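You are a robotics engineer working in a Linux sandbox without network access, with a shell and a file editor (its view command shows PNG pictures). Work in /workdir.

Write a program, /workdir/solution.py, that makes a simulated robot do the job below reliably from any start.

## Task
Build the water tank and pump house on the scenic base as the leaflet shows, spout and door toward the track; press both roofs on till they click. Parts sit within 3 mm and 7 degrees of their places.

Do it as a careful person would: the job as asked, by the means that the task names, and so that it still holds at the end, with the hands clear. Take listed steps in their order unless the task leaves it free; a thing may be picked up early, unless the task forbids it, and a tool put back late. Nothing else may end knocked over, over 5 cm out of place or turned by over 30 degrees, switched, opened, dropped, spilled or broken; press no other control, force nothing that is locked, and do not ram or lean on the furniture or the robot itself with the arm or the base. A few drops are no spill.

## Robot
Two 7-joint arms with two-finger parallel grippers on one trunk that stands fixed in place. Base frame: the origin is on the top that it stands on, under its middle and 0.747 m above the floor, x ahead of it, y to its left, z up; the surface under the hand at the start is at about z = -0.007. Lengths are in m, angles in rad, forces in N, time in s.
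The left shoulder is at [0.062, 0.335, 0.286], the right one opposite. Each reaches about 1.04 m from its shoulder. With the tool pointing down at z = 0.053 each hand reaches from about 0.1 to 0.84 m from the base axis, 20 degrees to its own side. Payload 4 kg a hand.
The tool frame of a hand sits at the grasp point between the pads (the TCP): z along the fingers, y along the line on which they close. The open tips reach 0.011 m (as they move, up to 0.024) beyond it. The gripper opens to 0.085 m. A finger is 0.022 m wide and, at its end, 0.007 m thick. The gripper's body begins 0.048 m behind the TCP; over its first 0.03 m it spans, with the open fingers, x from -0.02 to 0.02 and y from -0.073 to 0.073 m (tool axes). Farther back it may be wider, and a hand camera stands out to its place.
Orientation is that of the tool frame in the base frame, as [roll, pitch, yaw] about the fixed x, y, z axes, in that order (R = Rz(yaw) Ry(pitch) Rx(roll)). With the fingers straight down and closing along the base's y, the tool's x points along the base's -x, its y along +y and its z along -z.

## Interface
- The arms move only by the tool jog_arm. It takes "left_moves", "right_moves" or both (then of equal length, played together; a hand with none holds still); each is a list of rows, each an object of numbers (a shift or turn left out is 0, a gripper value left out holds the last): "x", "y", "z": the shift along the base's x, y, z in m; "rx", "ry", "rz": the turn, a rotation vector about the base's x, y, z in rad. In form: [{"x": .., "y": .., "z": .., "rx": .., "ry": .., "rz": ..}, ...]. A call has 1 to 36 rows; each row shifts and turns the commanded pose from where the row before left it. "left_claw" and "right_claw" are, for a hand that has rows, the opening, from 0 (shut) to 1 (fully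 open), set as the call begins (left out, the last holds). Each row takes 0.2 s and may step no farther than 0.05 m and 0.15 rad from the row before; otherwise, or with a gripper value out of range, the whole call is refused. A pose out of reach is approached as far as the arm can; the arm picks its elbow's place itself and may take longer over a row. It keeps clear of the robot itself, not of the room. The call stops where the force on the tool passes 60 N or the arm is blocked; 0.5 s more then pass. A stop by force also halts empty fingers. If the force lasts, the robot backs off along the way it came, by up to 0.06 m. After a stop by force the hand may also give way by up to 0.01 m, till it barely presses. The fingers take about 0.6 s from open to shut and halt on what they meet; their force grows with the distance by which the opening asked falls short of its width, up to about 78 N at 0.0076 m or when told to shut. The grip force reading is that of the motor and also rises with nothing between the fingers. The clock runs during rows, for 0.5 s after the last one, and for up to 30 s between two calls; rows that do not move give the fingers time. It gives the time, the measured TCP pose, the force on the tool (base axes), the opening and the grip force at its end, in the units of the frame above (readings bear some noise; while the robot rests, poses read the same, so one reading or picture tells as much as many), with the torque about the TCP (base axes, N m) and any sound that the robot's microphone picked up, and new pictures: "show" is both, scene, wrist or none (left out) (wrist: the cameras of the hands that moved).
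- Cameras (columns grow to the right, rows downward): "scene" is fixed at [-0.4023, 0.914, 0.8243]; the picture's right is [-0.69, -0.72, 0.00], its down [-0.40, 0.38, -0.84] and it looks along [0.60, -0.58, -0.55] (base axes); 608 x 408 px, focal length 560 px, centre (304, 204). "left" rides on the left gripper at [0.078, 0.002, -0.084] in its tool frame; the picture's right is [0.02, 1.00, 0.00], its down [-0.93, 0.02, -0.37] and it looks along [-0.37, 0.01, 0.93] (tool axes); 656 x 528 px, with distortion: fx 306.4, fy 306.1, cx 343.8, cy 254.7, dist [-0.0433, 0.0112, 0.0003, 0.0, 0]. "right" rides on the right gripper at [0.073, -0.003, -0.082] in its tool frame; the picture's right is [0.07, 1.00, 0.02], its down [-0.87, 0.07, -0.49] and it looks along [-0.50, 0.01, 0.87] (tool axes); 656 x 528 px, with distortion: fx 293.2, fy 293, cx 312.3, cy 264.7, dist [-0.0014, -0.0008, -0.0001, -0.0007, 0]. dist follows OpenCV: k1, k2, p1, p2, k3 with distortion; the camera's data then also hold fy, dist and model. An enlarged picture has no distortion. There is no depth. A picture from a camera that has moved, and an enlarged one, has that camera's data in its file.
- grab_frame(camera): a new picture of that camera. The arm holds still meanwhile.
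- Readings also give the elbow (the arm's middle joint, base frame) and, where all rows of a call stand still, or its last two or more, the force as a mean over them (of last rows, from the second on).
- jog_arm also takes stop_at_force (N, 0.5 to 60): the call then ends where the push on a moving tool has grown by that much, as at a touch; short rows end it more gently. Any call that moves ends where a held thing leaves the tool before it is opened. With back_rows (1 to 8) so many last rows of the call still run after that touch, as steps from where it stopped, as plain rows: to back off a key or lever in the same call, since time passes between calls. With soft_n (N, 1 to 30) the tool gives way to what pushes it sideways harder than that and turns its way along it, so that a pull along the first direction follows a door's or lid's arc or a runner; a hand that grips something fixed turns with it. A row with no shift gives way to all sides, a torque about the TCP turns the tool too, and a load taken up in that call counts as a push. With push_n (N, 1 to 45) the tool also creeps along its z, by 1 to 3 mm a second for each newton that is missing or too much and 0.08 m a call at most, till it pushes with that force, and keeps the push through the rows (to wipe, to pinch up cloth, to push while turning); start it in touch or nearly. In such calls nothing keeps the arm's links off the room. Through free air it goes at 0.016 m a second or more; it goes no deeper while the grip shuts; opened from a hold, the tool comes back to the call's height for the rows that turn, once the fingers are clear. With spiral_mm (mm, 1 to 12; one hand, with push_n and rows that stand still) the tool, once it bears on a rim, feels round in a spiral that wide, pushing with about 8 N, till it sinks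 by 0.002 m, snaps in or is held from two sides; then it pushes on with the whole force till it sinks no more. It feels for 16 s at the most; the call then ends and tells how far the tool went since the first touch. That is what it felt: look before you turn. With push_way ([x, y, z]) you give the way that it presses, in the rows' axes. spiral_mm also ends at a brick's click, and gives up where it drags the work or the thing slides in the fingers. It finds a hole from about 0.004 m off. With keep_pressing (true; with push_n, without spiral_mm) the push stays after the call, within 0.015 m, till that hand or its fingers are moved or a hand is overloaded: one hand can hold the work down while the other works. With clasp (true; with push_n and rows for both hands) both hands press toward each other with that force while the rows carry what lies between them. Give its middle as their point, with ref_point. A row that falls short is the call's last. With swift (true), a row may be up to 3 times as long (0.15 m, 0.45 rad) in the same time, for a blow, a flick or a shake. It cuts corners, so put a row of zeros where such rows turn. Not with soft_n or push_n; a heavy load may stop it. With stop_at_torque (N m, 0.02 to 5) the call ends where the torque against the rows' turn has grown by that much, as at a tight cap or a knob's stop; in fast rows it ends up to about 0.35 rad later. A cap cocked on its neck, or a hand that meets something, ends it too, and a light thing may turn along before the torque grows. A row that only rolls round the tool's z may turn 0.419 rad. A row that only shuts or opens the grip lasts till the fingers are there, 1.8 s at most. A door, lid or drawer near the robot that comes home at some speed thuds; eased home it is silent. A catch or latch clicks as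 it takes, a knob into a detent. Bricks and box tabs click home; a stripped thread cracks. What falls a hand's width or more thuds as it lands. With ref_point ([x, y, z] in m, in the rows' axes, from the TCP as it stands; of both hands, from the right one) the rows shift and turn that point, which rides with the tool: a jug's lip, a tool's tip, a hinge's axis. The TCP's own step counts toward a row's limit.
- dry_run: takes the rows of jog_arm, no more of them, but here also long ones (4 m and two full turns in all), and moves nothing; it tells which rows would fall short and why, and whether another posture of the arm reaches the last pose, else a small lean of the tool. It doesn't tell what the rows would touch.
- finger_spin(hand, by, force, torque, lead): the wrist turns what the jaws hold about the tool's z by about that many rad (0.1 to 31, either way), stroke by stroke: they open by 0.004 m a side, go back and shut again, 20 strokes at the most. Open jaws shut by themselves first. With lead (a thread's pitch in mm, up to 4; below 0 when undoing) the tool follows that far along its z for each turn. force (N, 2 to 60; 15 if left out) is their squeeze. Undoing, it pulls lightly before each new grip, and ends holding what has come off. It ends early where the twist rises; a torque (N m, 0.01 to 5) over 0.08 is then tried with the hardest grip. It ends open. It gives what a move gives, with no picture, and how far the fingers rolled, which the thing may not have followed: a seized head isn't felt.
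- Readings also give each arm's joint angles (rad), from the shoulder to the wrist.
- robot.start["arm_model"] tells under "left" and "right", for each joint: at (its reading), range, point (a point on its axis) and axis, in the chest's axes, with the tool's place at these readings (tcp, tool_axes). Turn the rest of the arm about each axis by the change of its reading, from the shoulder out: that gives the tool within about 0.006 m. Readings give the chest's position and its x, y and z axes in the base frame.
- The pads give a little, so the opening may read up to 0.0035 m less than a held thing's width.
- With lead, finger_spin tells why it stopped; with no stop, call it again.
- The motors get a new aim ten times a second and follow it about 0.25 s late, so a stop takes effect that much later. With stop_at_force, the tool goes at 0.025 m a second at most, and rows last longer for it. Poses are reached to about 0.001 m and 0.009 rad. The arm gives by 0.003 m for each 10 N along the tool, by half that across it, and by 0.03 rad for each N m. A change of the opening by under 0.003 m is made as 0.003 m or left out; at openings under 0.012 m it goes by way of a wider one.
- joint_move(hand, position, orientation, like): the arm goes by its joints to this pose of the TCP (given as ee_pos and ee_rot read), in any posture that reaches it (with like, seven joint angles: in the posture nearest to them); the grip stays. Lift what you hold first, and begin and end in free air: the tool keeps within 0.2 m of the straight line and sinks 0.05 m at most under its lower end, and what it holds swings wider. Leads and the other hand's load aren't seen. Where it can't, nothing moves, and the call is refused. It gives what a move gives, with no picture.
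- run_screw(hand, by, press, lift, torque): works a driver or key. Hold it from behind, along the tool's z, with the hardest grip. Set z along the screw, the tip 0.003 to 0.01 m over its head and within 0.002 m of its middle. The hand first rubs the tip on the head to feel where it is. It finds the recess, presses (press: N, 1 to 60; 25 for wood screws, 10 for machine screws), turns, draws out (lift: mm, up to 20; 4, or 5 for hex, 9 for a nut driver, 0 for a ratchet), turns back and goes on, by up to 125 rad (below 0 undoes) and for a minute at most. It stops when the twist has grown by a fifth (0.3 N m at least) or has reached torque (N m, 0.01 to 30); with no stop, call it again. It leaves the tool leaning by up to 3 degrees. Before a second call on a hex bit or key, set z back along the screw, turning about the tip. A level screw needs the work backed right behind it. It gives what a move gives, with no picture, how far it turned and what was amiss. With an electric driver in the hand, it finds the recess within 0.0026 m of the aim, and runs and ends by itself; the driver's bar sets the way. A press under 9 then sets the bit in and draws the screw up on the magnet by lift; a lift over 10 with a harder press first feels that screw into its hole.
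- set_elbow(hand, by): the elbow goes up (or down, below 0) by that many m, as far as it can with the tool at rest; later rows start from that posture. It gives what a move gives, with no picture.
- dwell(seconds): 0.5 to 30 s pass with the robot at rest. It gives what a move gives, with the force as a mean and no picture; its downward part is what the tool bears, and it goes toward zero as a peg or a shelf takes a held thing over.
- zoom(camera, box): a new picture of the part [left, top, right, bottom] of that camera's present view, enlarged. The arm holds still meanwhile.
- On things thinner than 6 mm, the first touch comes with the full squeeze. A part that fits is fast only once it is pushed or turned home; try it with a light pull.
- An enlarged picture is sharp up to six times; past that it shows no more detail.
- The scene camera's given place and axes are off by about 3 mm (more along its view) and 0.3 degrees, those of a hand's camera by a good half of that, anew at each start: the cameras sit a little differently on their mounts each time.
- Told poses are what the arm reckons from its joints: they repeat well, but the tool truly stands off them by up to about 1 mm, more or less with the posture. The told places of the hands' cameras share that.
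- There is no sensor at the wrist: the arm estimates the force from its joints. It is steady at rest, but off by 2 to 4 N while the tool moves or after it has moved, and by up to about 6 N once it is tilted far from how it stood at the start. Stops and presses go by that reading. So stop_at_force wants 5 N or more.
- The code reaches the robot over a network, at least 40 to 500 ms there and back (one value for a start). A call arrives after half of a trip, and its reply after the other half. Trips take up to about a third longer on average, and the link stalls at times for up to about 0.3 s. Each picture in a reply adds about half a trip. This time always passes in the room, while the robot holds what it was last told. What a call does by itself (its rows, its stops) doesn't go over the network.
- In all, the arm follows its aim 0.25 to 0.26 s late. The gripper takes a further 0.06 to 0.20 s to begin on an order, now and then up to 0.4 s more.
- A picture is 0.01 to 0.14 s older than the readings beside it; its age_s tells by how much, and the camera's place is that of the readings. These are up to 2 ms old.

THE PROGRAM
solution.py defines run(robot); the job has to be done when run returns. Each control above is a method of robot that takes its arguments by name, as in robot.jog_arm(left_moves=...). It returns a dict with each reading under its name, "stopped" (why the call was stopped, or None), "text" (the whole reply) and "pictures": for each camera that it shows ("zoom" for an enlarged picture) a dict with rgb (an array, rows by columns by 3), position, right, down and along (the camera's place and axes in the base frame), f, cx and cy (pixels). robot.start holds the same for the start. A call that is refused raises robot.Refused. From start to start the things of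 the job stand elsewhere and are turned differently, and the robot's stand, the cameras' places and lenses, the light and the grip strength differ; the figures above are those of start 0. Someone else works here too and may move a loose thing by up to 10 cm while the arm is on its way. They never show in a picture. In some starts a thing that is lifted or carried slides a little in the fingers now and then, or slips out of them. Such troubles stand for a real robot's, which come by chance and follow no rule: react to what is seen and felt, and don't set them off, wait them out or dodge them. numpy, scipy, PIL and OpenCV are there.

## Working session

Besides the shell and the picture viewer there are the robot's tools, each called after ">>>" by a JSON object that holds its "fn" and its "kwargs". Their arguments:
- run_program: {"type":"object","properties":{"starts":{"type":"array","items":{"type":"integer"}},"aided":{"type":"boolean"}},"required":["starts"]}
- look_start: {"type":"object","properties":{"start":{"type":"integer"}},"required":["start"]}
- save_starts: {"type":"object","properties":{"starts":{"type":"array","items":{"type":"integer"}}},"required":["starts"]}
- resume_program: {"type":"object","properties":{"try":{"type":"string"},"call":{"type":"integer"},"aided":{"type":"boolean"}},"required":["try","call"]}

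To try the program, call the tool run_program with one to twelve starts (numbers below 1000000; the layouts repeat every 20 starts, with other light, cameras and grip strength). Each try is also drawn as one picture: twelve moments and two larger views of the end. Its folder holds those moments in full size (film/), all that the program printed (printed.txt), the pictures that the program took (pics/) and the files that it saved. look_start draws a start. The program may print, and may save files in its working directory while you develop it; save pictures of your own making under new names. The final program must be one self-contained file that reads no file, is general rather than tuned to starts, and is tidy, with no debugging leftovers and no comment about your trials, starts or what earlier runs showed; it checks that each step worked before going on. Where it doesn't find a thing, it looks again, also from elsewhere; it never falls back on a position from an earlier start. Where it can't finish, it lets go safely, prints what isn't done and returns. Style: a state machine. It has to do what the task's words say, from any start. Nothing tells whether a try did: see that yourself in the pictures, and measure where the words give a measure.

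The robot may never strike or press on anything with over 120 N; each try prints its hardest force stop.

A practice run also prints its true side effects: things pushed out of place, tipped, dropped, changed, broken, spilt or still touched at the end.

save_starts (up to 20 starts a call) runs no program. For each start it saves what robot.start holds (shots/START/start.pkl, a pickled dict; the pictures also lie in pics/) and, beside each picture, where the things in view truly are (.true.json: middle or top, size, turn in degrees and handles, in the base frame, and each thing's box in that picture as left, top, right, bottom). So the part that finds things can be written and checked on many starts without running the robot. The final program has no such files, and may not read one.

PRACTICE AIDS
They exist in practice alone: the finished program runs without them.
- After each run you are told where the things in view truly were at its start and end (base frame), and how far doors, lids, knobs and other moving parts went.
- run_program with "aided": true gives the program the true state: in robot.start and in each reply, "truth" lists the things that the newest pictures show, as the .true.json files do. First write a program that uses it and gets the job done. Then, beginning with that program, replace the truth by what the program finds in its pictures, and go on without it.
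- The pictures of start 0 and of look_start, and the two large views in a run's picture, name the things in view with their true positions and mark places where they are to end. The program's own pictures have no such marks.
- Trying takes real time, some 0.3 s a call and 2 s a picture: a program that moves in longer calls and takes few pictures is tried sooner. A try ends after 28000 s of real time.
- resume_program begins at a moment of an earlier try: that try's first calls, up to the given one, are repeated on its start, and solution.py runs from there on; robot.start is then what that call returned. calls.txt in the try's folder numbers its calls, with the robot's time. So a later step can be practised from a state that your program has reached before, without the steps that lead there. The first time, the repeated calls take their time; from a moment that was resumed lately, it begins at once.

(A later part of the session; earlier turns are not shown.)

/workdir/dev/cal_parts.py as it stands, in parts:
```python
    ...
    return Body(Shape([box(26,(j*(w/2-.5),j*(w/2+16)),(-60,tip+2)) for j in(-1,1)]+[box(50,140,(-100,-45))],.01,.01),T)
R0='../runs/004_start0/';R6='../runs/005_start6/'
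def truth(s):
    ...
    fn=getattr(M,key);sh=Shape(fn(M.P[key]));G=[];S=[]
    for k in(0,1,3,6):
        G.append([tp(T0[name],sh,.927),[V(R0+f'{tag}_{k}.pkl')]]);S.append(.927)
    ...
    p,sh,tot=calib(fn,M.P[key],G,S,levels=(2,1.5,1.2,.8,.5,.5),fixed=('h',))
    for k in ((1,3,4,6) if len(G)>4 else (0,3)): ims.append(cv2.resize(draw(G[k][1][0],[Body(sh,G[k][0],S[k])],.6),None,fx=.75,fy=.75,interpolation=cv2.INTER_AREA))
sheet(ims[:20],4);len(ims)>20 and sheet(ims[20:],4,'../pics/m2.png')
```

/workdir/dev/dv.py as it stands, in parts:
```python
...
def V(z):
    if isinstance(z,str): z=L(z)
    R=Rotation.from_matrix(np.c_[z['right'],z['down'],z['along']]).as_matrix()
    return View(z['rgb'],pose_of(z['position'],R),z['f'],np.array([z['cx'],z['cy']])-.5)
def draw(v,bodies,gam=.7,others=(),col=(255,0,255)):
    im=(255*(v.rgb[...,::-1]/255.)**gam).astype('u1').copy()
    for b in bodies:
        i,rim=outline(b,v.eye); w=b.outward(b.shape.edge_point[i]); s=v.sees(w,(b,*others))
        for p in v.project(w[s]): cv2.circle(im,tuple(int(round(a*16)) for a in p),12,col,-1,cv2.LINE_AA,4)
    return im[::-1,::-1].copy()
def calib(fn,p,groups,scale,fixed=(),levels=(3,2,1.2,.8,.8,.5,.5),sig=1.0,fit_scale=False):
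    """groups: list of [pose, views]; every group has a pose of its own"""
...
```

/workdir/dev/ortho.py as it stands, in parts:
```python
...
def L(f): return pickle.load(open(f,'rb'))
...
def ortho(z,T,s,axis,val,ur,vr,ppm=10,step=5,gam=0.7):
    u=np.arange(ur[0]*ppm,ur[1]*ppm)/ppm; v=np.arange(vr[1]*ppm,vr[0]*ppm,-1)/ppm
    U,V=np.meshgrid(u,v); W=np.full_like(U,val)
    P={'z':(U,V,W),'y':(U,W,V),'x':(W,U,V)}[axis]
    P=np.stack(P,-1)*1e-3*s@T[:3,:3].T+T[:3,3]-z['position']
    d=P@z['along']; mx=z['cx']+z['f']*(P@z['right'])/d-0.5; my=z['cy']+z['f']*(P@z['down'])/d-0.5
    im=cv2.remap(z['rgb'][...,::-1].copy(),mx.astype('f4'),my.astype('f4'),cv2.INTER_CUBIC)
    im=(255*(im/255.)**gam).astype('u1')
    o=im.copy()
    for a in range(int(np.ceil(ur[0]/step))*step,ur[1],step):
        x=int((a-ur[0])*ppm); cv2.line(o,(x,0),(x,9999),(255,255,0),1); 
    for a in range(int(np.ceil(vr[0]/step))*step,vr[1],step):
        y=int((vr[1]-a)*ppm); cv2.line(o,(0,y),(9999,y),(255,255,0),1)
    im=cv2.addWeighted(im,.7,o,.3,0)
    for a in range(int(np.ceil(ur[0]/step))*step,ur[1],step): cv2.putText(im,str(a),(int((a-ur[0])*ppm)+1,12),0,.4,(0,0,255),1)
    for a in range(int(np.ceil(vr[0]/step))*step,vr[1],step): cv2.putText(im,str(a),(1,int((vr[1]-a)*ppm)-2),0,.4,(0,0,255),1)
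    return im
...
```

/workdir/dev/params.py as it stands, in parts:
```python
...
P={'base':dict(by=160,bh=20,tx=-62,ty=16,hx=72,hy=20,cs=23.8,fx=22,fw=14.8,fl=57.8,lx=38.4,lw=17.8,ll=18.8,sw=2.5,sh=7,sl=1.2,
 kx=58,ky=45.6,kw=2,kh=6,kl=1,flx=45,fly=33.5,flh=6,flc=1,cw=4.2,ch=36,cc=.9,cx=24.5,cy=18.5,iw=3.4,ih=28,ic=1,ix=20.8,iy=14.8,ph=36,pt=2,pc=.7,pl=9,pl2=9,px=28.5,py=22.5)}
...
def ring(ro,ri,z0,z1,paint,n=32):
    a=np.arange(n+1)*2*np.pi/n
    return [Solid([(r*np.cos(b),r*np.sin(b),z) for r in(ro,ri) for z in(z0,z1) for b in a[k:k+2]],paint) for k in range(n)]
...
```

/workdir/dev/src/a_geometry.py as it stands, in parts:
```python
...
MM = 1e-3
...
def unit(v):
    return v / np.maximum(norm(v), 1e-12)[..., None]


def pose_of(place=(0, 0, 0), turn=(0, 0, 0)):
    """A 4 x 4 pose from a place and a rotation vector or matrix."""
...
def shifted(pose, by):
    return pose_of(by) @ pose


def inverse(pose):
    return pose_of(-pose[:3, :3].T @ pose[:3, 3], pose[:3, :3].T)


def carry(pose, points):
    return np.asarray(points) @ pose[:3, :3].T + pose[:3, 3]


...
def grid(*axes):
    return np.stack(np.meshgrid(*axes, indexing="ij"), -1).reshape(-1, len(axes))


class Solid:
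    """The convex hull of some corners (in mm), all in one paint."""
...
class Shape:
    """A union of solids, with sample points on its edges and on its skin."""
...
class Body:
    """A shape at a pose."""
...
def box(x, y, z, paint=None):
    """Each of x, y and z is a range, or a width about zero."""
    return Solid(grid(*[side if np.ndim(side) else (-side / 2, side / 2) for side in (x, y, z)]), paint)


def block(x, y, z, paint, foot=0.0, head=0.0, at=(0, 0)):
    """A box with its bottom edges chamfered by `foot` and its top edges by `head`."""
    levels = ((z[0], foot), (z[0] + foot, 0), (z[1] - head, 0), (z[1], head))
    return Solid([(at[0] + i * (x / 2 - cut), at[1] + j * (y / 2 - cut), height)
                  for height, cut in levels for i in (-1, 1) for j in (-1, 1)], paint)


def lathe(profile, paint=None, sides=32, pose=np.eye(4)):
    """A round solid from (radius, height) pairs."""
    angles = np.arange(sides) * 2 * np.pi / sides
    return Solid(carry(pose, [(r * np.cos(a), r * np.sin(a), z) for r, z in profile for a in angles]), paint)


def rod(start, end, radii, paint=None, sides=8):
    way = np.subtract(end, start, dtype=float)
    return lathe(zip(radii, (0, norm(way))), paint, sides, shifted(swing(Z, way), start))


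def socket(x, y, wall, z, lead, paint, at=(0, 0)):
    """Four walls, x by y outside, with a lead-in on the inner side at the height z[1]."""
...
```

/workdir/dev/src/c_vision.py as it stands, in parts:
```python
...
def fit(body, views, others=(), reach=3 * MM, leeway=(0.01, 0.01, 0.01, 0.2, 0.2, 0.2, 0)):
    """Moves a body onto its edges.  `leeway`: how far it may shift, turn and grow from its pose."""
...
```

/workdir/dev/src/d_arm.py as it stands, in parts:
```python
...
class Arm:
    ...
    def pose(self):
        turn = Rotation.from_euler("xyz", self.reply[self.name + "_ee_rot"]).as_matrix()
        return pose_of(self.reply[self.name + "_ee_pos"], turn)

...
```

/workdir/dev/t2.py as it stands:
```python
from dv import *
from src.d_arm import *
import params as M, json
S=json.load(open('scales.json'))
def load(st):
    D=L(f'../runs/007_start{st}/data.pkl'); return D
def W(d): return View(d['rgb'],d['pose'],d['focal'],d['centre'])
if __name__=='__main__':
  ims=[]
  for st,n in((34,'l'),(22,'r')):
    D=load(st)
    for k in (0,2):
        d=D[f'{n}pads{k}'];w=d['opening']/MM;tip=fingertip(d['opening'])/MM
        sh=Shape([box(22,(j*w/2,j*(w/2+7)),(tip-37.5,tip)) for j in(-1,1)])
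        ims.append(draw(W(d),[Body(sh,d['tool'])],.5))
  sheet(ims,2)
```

View /workdir/pics/m.png

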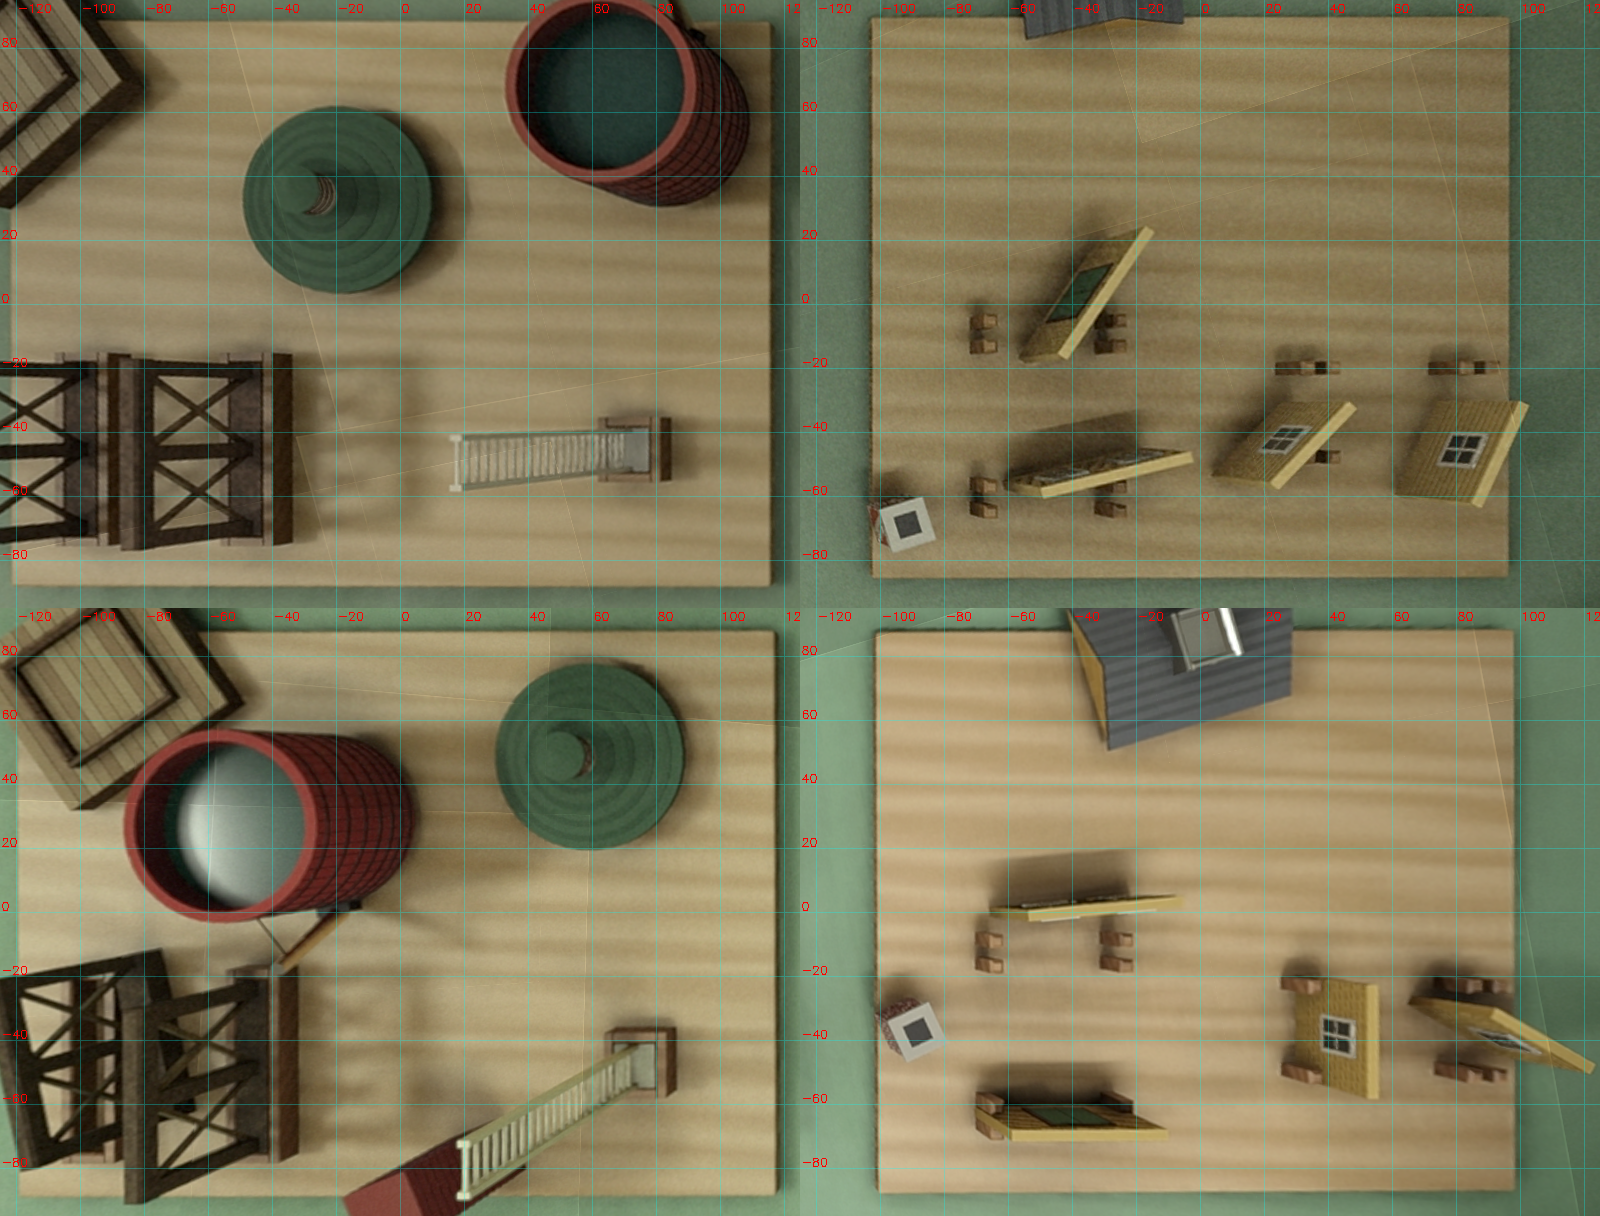

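```bash
cd /workdir/dev && cat > src/b_kit.py <<'E'
from src.a_geometry import *  # DEV


# ---------------------------------------------------------------------------------------------
# The kit, in mm at its nominal size.  Each part's z runs up from its foot, its x along the track.
# ---------------------------------------------------------------------------------------------

TOWER, HOUSE = np.array([-62.0, 14.0]), np.array([72.0, 20.0])
CORNERS = grid((-1, 1), (-1, 1))


def base_solids():
    solids = [box(280, 160, (-20, -0.3)), box(280, (-33, 80), (-0.3, 0), "grass"),
              box(280, (-77, -33), (-0.3, 0.1), "ballast"), box(280, (-80, -77), (-0.3, 0), "grass"),
              block(45.2, 33.2, (0, 6), "concrete", head=1.2, at=HOUSE),
              *socket(57.8, 45.8, 2.5, (0, 6), 1.2, "concrete", HOUSE)]
    for along, x, y in ((0, 23.8, 23.8), (-22, 14.8, 57.8), (22, 14.8, 57.8), (38.3, 17.8, 18.8)):
        solids += socket(x, y, 2.5, (0, 7), 1.2, "concrete", TOWER + (along, 0))
    posts = ((4.1, 4.1, 36, 1.2, (24.4, 18.4)), (3.2, 3.2, 30, 1.2, (21, 15)),
             (8.6, 1.8, 36, 0.7, (23.9, 21.3)), (1.8, 8.6, 36, 0.7, (27.3, 17.9)))
    return solids + [block(x, y, (0, height), "post", head=cut, at=HOUSE + corner * at)
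                     for x, y, height, cut, at in posts for corner in CORNERS]


def tank_board_solids():
    holders = ((-86, 14.8, 57.8), (-38, 14.8, 57.8), (79, 17.8, 18.8))
    return [box(236, 176, (0, 6), "wood")] + [
        wall for along, x, y in holders for wall in socket(x, y, 2.5, (6, 15), 1.2, "peg", (along, -46))]


def house_board_solids():
    racks = (((-48, -11), (19.5, 4)), ((-48, -62), (19.5, 4)), ((32, -36), (4, 13.5)), ((80, -36), (4, 13.5)))
    return [box(200, 176, (0, 6), "wood")] + [block(4, 4, (6, 22), "peg", head=1, at=middle + corner * apart)
                                              for middle, apart in racks for corner in CORNERS]


def leaflet_solids():
    sheet = [(x, y + back, z) for x in (-210, 210) for y, z in ((0, 0), (135, 265)) for back in (0, 3)]
    return [Solid(sheet, "paper")]


def casing_solids():
    return [block(18, 18, (0, 51.4), "red", foot=1)]


def frame_solids():
    posts = [block(4.5, 4.5, (8, 47), "timber", at=(0, y)) for y in (-23.6, 0, 23.6)]
    return [block(9, 52, (0, 8.4), "timber", foot=1), block(5, 52, (46, 52), "timber", head=0.8), *posts]


def platform_solids():
    return [box(55, 58, (8, 8.3), "deck"), box(55, 58, (4.3, 8), "timber"),
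            *socket(55, 58, 2.5, (4.3, 0), 1.2, "timber"), *socket(37.4, 37.4, 2.2, (8.3, 12.4), 1.2, "timber")]


def tank_solids():
    angles = np.linspace(0, 2 * np.pi, 33)
    rim = [Solid([(r * np.cos(a), r * np.sin(a), z) for r in (22.6, 26) for z in (39, 48) for a in pair], "red")
           for pair in itertools.pairwise(angles)]
    return [block(32.4, 32.4, (0, 4.6), "timber", foot=1), lathe([(26, 4.6), (26, 39)], "red"), *rim,
            lathe([(22.7, 39), (22.7, 39.2)]), rod((0, -28.6, 8.3), (0, -42, 37.2), (2.6, 1.6), "spout", 12)]


def round_roof_solids():
    return [lathe([(21.1, 0), (22.6, 1.5), (22.6, 6)], "green"),
            lathe([(28.5, 6), (28.5, 8.5), (6.4, 18)], "green"), lathe([(6.4, 18), (6.4, 26.5)], sides=16),
            lathe([(7, 26.5), (0.3, 30)], "green", 16)]


def ladder_solids():
    rails = [block(2.6, 1.3, (8, 100), "white", at=(0, y)) for y in (-5.7, 5.7)]
    return [block(12, 13, (0, 8.8), "concrete", foot=1), *rails]


def wall_solids(length, windows=(), door=False):
    solids = [block(length, 3, (0, 35.6), "yellow", foot=0.5)]
    for x in windows:
        solids.append(block(11, 4.2, (14.3, 29.3), "white", at=(x, 0)))
        solids += [block(4, 4.4, z, "pane", at=(x + side, 0))
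                   for side in (-2.4, 2.4) for z in ((15.4, 21.4), (22.2, 28.2))]
    if door:
        solids += [box(18.6, 4.2, (6.3, 31.6), "post"), box(16, 4.4, (6.3, 30.3), "door")]
    return solids


def gabled_roof_solids():
    gables = Solid([(x, y, z) for x in (-28, 28) for y, z in ((-23, 5), (23, 5), (0, 17))], "yellow")
    slopes = [Solid([(x, y, z - down) for x in (-29, 29) for y, z in ((0, 18.4), (eave, 6.2))
                     for down in (0, 1.3)], "slate") for eave in (-24.5, 24.5)]
    return [block(45.2, 33.2, (0, 5), "yellow", foot=1.2), gables, *slopes, box(13, 13, (12, 19.8), "concrete"),
            *socket(17, 17, 2.1, (12, 25.8), 1.2, "concrete")]


def chimney_solids():
    return [block(12, 12, (0, 21), "brick", foot=1), box(13.2, 13.2, (21, 23), "concrete"),
            box(6.8, 6.8, (22, 23.1), "pane")]
E
cat > t5.py <<'E'
from t2 import *
from src.b_kit import *
SH={'scenic base':Shape(base_solids(),2*MM,5*MM),'red pipe casing':casing_solids(),'timber frame':frame_solids(),'tank platform':platform_solids(),'water tank':tank_solids(),'round green roof':round_roof_solids(),'white model ladder':ladder_solids(),
'door wall':wall_solids(44,door=True),'two-window wall':wall_solids(44,(-11,11)),'end wall':wall_solids(32,(0,)),'grey gabled roof':gabled_roof_solids(),'brick chimney':chimney_solids(),
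'water tank parts board':Shape(tank_board_solids(),3*MM,5*MM),'pump house parts board':Shape(house_board_solids(),3*MM,5*MM)}
SH={k:v if isinstance(v,Shape) else Shape(v) for k,v in SH.items()}
def sc(st): return S[st%20] if isinstance(S,list) else S[str(st%20)]
def tb(t,s):
    sh=SH[t['name']];T=TT([0,0,0],t['yaw']);T[:3,3]=t['centre']-T[:3,:3]@sh.middle*s;return Body(sh,T,s)
if __name__=='__main__':
    ims=[]
    T0={t['name']:t for t in json.load(open('../shots/0/pics/000_scene.true.json'))['things'][::-1]}
    for name,tag,ks in(('water tank','l4',(2,6)),('grey gabled roof','r5',(2,6)),('white model ladder','l5',(6,)),('timber frame','l1',(6,)),('round green roof','l6',(6,)),('red pipe casing','l0',(6,)),('end wall','r2',(6,))):
        for k in ks:
            v=V(f'../runs/004_start0/{tag}_{k}.pkl');b=tb(T0[name],.9278)
            f=max((fit(b.at(shifted(b.pose,v.pose[:3,:2]@o*MM)),[v],reach=1.5*MM,leeway=(.002,.002,.002,.004,.004,.02,0)) for o in grid([-3,-1,1,3],[-3,-1,1,3])),key=lambda f:f.support)
            print(name,f.support);ims.append(cv2.resize(draw(v,[f.body],.6),None,fx=.8,fy=.8,interpolation=cv2.INTER_AREA))
    sheet(ims,3)
E
python t5.py
```

```text
water tank 0.5341373355365542
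water tank 0.766096569046135
grey gabled roof 0.5682895210850827
grey gabled roof 0.5238787501945891
white model ladder 0.7485480172884061
timber frame 0.8033975986865262
round green roof 0.8457488732755172
red pipe casing 0.9338293019693223
end wall 0.8025974290174142
```

View /workdir/pics/m.png

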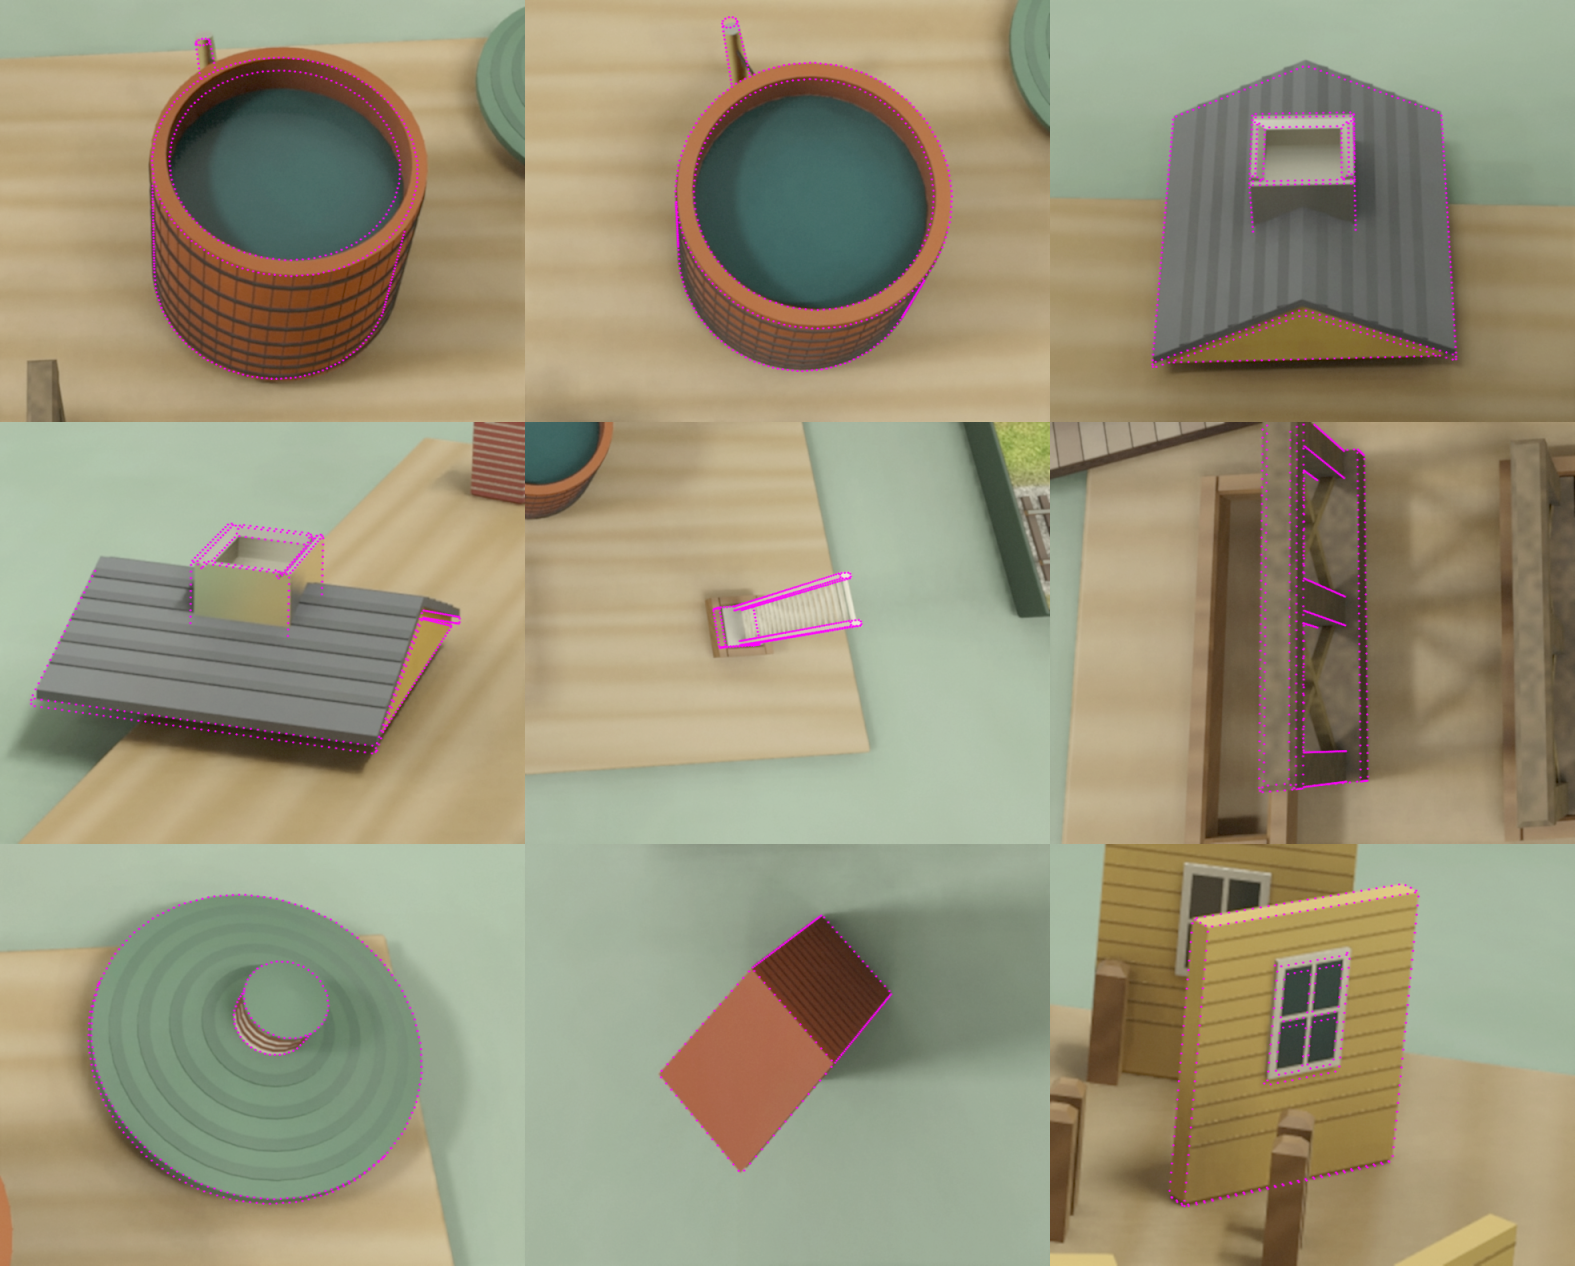

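```bash
cd /workdir/dev && cat > t6.py <<'E'
from t5 import *
from ortho import ortho
ims=[]
for name,ks,ur,vr in(('grey gabled roof',(0,1),(-33,33),(-8,30)),('water tank',(0,1),(-46,32),(-8,52)),('tank platform',(0,),(-33,33),(-8,20)),('round green roof',(0,),(-33,33),(-8,32))):
    for k in ks:
        z=L('../runs/005_start6/'+name.replace(' ','_')+f'_{k}.pkl');H=pose_of(*z['other']);c,R,t=z['grasp']
        T=H@inverse(pose_of(c,R))@tb(t,1.0183).pose;e=carry(inverse(T),z['position']);ax='xy'[abs(e[:2]).argmax()];print(name,e*1e3)
        ims.append(cv2.resize((255*(z['rgb'][::-1,::-1,::-1]/255.)**.55).astype('u1'),None,fx=.8,fy=.8,interpolation=cv2.INTER_AREA))
sheet(ims,3)
E
python t6.py
```

```text
grey gabled roof [  -4.167 -234.096 -124.821]
grey gabled roof [ 233.465   -4.233 -125.214]
water tank [-233.498    3.515 -122.788]
water tank [  -4.734 -233.168 -122.234]
tank platform [  -3.781 -233.895 -149.653]
round green roof [  -5.372  236.089 -121.474]
```

View /workdir/pics/m.png

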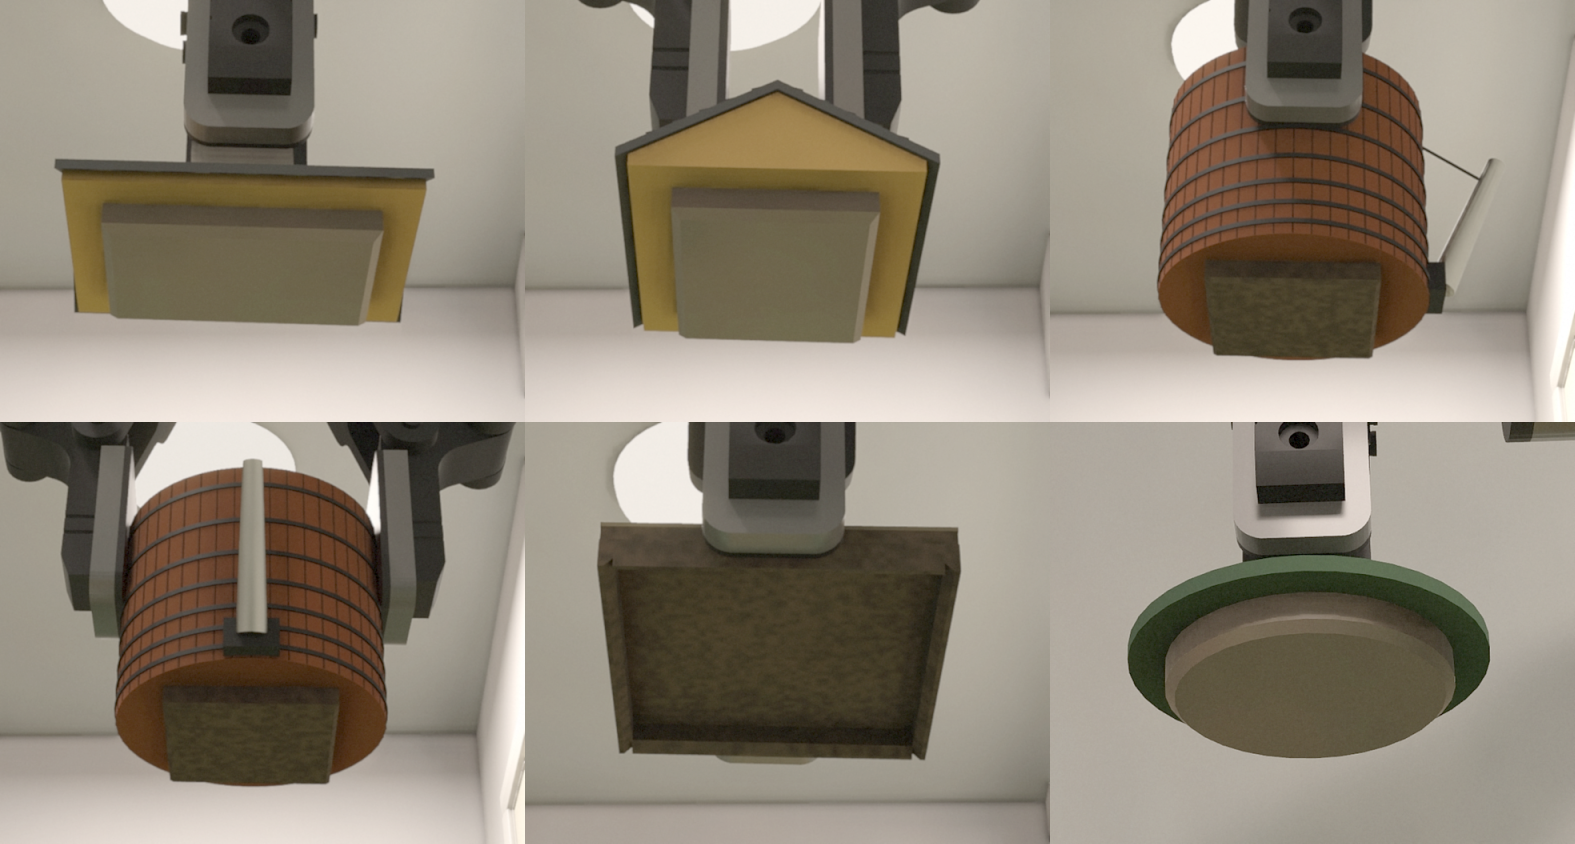

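```bash
cd /workdir/dev && cat >> params.py <<'E'
def gable(p):
    return [block(p['px'],p['py'],(0,p['z0']),'plug',foot=1.2),
      Solid([(i*p['gx']/2,j*y,z) for i in(-1,1) for j in(-1,1) for y,z in((p['gy']/2,p['z0']),(p['gy']/2,p['ez']-p['t']+.7),(0,p['rz']-p['t']))],'yellow')]+[
      Solid([(i*p['x']/2,y,z-d) for i in(-1,1) for y,z in((0,p['rz']),(j*p['y']/2,p['ez'])) for d in(0,p['t'])],'slate') for j in(-1,1)]+socket(p['s'],p['s'],2.1,(12,p['h']),1.2,'concrete')+[box(14,14,(12,19.8),'concrete')]
P['gable']=dict(px=44.5,py=32.5,z0=5,gx=57,gy=45.5,rz=19.3,t=1.3,x=58,y=49,ez=7.7,s=16.8,h=25.8)
def tank(p):
    return [block(p['f'],p['f'],(0,p['z0']),'timber',foot=1),lathe([(p['r0'],p['z0']),(p['r1']+(p['r0']-p['r1'])*(p['h']-p['wz'])/(p['h']-p['z0']),p['wz'])],'red'),lathe([(p['ri']-.1,30),(p['ri']-.1,p['wz']+.2)])]+ring(p['r1'],p['ri'],p['wz'],p['h'],'red')+[rod((0,-p['sy0'],p['sz0']),(0,-p['sy1'],p['sz1']),(p['sr0'],p['sr1']),'zinc',12),box(p['bw'],(-p['by'],-24),(p['bz0'],p['bz1']),'black')]
P['tank']=dict(f=33,z0=4,r0=26,r1=25.7,ri=22.7,wz=39,h=48,sy0=29.5,sz0=8.5,sy1=42.5,sz1=37.5,sr0=2.6,sr1=1.6,bw=10,by=29,bz0=5,bz1=10)
P['roundroof']=dict(pr=22.6,pc=1.5,z0=6,r=28.5,z1=8.3,kr=6.4,z2=18,z3=26.7,cr=7,h=30)
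def platform(p):
    return [box(p['x'],p['y'],(p['k'],p['d']),'timber')]+socket(p['x'],p['y'],p['kw'],(p['k'],0),1.2,'timber')+socket(p['r'],p['r'],p['rw'],(p['d'],p['h']),1.2,'rim')
P['platform']=dict(x=55,y=58,d=8.3,k=5,kw=2.5,r=37.6,rw=2.2,h=12.4)
def endwall(p):
    return [block(p['l'],p['t'],(0,p['h']),'yellow',foot=.5),block(p['ww'],4.3,(p['w0'],p['w1']),'white')]+[block(4,4.4,z,'pane',at=(s,0)) for s in(-2.4,2.4) for z in((p['w0']+1.1,(p['w0']+p['w1'])/2-.4),((p['w0']+p['w1'])/2+.4,p['w1']-1.1))]
P['endwall']=dict(l=32,t=3,h=35.6,ww=11,w0=15,w1=30)
def wall(p):
    return [block(p['l'],p['t'],(0,p['h']),'yellow',foot=.5),box(p['fw'],4.2,(p['d0'],p['f1']),'post'),box(p['dw'],4.4,(p['d0'],p['d1']),'door')]
P['wall']=dict(l=44,t=3,h=35.6,fw=18.4,d0=7,f1=32.2,dw=16,d1=31)
def frame(p):
    S=[block(p['sw'],p['sl'],(0,p['sh']),'timber',foot=1),block(p['bw'],p['bl'],(p['bz'],p['h']),'timber',head=.8)]
    for y in(-p['py'],0,p['py']): S.append(box(p['pw'],(y-p['pl']/2,y+p['pl']/2),(p['sh']-1,p['bz']+1),'timber'))
    return S
P['frame']=dict(sw=9,sl=52,sh=8.2,bw=5,bl=52,bz=46,h=52,py=23.5,pw=4.7,pl=4.7)
P['ladder']=dict(fx=12,fy=13,fh=8.8,rx=2.6,w=12.8,rw=1.3,h=100)
P['chimney']=dict(w=12,z=21,cw=13.2,h=23,fw=6.8)
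E
python - <<'E'
s=open('cal_parts.py').read()
a=s.index('    sup=[]');b=s.index('    for k in ((1,3')
body='''    p=M.P[key]
    for rnd in range(2):
      sup=[]
      for g,s in zip(G,S):
        v=g[1][0];best=None
        for dx,dy,dz in (grid([-3,-1,1,3],[-3,-1,1,3],[0]) if rnd==0 else grid([-1,0,1],[-1,0,1],[-2,2])):
                f=fit(Body(sh,shifted(g[0],v.pose[:3,:2]@[dx*MM,dy*MM]+dz*MM*unit(g[0][:3,3]-v.eye)),s),g[1],reach=(1.5 if rnd==0 else .8)*MM,leeway=(.002,.002,.002,.004,.004,.02,0))
                if best is None or f.support>best.support:best=f
        for b in v.screens:b.pose=shifted(b.pose,best.body.pose[:3,3]-g[0][:3,3])
        g[0]=best.body.pose;sup.append(best.support)
      print(key,np.array(sup).round(2))
      p,sh,tot=calib(fn,p,G,S,levels=(1.,.8,.5,.5),fixed=('h',),sig=.6)
'''
s=s[:a]+body+s[b:]
s=s.replace("for k in(0,1,3,6)","for k in(0,1,2,3,6)").replace("((1,3,4,6) if len(G)>4 else (0,3))","((3,4,6) if len(G)>5 else (1,3,4))").replace("sheet(ims[:20],4);len(ims)>20 and sheet(ims[20:],4,'../pics/m2.png')","sheet(ims,3,'../pics/m_'+sys.argv[1]+'.png')")
open('cal_parts.py','w').write(s)
E
(OMP_NUM_THREADS=1 timeout 560 python cal_parts.py gable tank platform > /tmp/a.txt &
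OMP_NUM_THREADS=1 timeout 560 python cal_parts.py wall endwall roundroof frame ladder chimney casing> /tmp/b.txt; wait); cat /tmp/a.txt /tmp/b.txt | awk 'NR%4==3||NR%4==0'
```

```text
platform [0.88 0.85 0.85 0.89 0.66 0.71 0.69 0.74 0.66]
x=55.38(0.16) y=58.22(0.16) d=8.38(0.03) k=5.00(0.60) kw=2.39(0.02) r=37.63(0.11) rw=2.24(0.02)
tank [0.87 0.55 0.57 0.82 0.87 0.74 0.7  0.79 0.8 ]
f=32.41(0.07) z0=4.63(0.04) r0=26.36(0.05) r1=26.27(0.06) ri=23.31(0.05) wz=37.84(0.06) sy0=28.84(0.09) sz0=8.08(0.11) sy1=41.30(0.10) sz1=37.17(0.12) sr0=2.76(0.05) sr1=1.83(0.04) bw=10.06(0.11) by=29.26(0.08) bz0=5.20(0.11) bz1=11.24(0.13)
gable [0.91 0.89 0.89 0.88 0.82 0.78 0.87 0.84 0.84]
px=44.15(0.09) py=32.05(0.06) z0=4.83(0.03) gx=56.49(0.10) gy=45.45(0.08) rz=20.66(0.04) t=1.72(0.03) x=58.40(0.10) y=49.32(0.08) ez=7.47(0.03) s=16.99(0.04)
casing [0.95 0.94 0.94 0.95 0.94 0.83 0.85 0.81 0.81]
w=18.16(0.05) c=0.83(0.03)
frame [0.81 0.77 0.76 0.76 0.81 0.85 0.84 0.77 0.77]
sw=9.08(0.03) sl=52.05(0.11) sh=9.05(0.04) bw=5.07(0.02) bl=52.03(0.11) bz=46.06(0.06) py=23.62(0.04) pw=4.67(0.04) pl=4.38(0.03)
ladder [0.78 0.54 0.53 0.74 0.76 0.89 0.74 0.71 0.74]
fx=11.94(0.09) fy=12.97(0.09) fh=9.04(0.10) rx=2.60(0.06) w=12.97(0.06) rw=1.37(0.03)
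roundroof [0.85 0.88 0.88 0.85 0.85 0.96 0.94 0.92 0.94]
pr=22.67(0.10) pc=1.52(0.02) z0=5.98(0.04) r=28.47(0.13) z1=8.58(0.05) kr=6.39(0.05) z2=18.10(0.12) z3=26.53(0.13) cr=7.03(0.04)
wall [0.86 0.86 0.86 0.83 0.83 0.95 0.88 0.88 0.82]
l=43.82(0.11) t=3.01(0.02) fw=18.98(0.07) d0=6.58(0.06) f1=30.18(0.13) dw=16.53(0.08) d1=30.19(0.13)
endwall [0.79 0.9  0.9  0.89 0.87]
l=31.93(0.11) t=3.05(0.04) ww=11.08(0.08) w0=14.80(0.06) w1=29.89(0.07)
chimney [0.87 0.89 0.88 0.85 0.84 0.86 0.85 0.83 0.84]
w=11.98(0.05) z=20.95(0.06) cw=13.17(0.06) fw=6.86(0.07)
```

```bash
cd /workdir/dev && python - <<'E'
import json,collections,numpy as np
S=json.load(open('scales.json'));T=collections.defaultdict(list)
for s in range(20):
    seen={}
    for c in ['scene','right','left']:
        for t in json.load(open(f'../shots/{s}/pics/000_{c}.true.json'))['things']: seen[t['name']]=t
    for n,t in seen.items():
        if not t['tilt']: T[n].append(np.array(t['size'])/(1 if 'leaf' in n else S[s] if isinstance(S,list) else S[str(s)])*1e3)
for n,l in T.items(): print(n,np.mean(l,0).round(2),np.std(l,0).round(1))
E
```

```text
scenic base [280.01 159.9   55.98] [0.1 0.3 0.2]
red pipe casing [17.98 17.98 51.37] [0.3 0.3 0.4]
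timber frame [ 8.91 51.96 51.96] [0.3 0.2 0.2]
tank platform [54.98 58.07 12.49] [0.2 0.2 0.3]
water tank [51.96 69.84 47.98] [0.2 0.3 0.3]
white model ladder [11.92 12.94 99.99] [0.2 0.2 0.3]
door wall [44.06  4.18 35.56] [0.3 0.3 0.3]
two-window wall [44.06  4.18 35.56] [0.3 0.3 0.3]
end wall [32.14  4.18 35.56] [0.2 0.3 0.3]
brick chimney [13.04 13.04 22.82] [0.3 0.3 0.3]
round green roof [57.02 57.02 30.11] [0.2 0.2 0.3]
grey gabled roof [58.14 48.91 25.75] [0.2 0.3 0.3]
water stop leaflet [420. 193. 265.] [0. 0. 0.]
water tank parts board [236.07 176.07  14.92] [0.3 0.3 0.2]
pump house parts board [199.73 176.17  21.71] [0.3 0.2 0.3]
```

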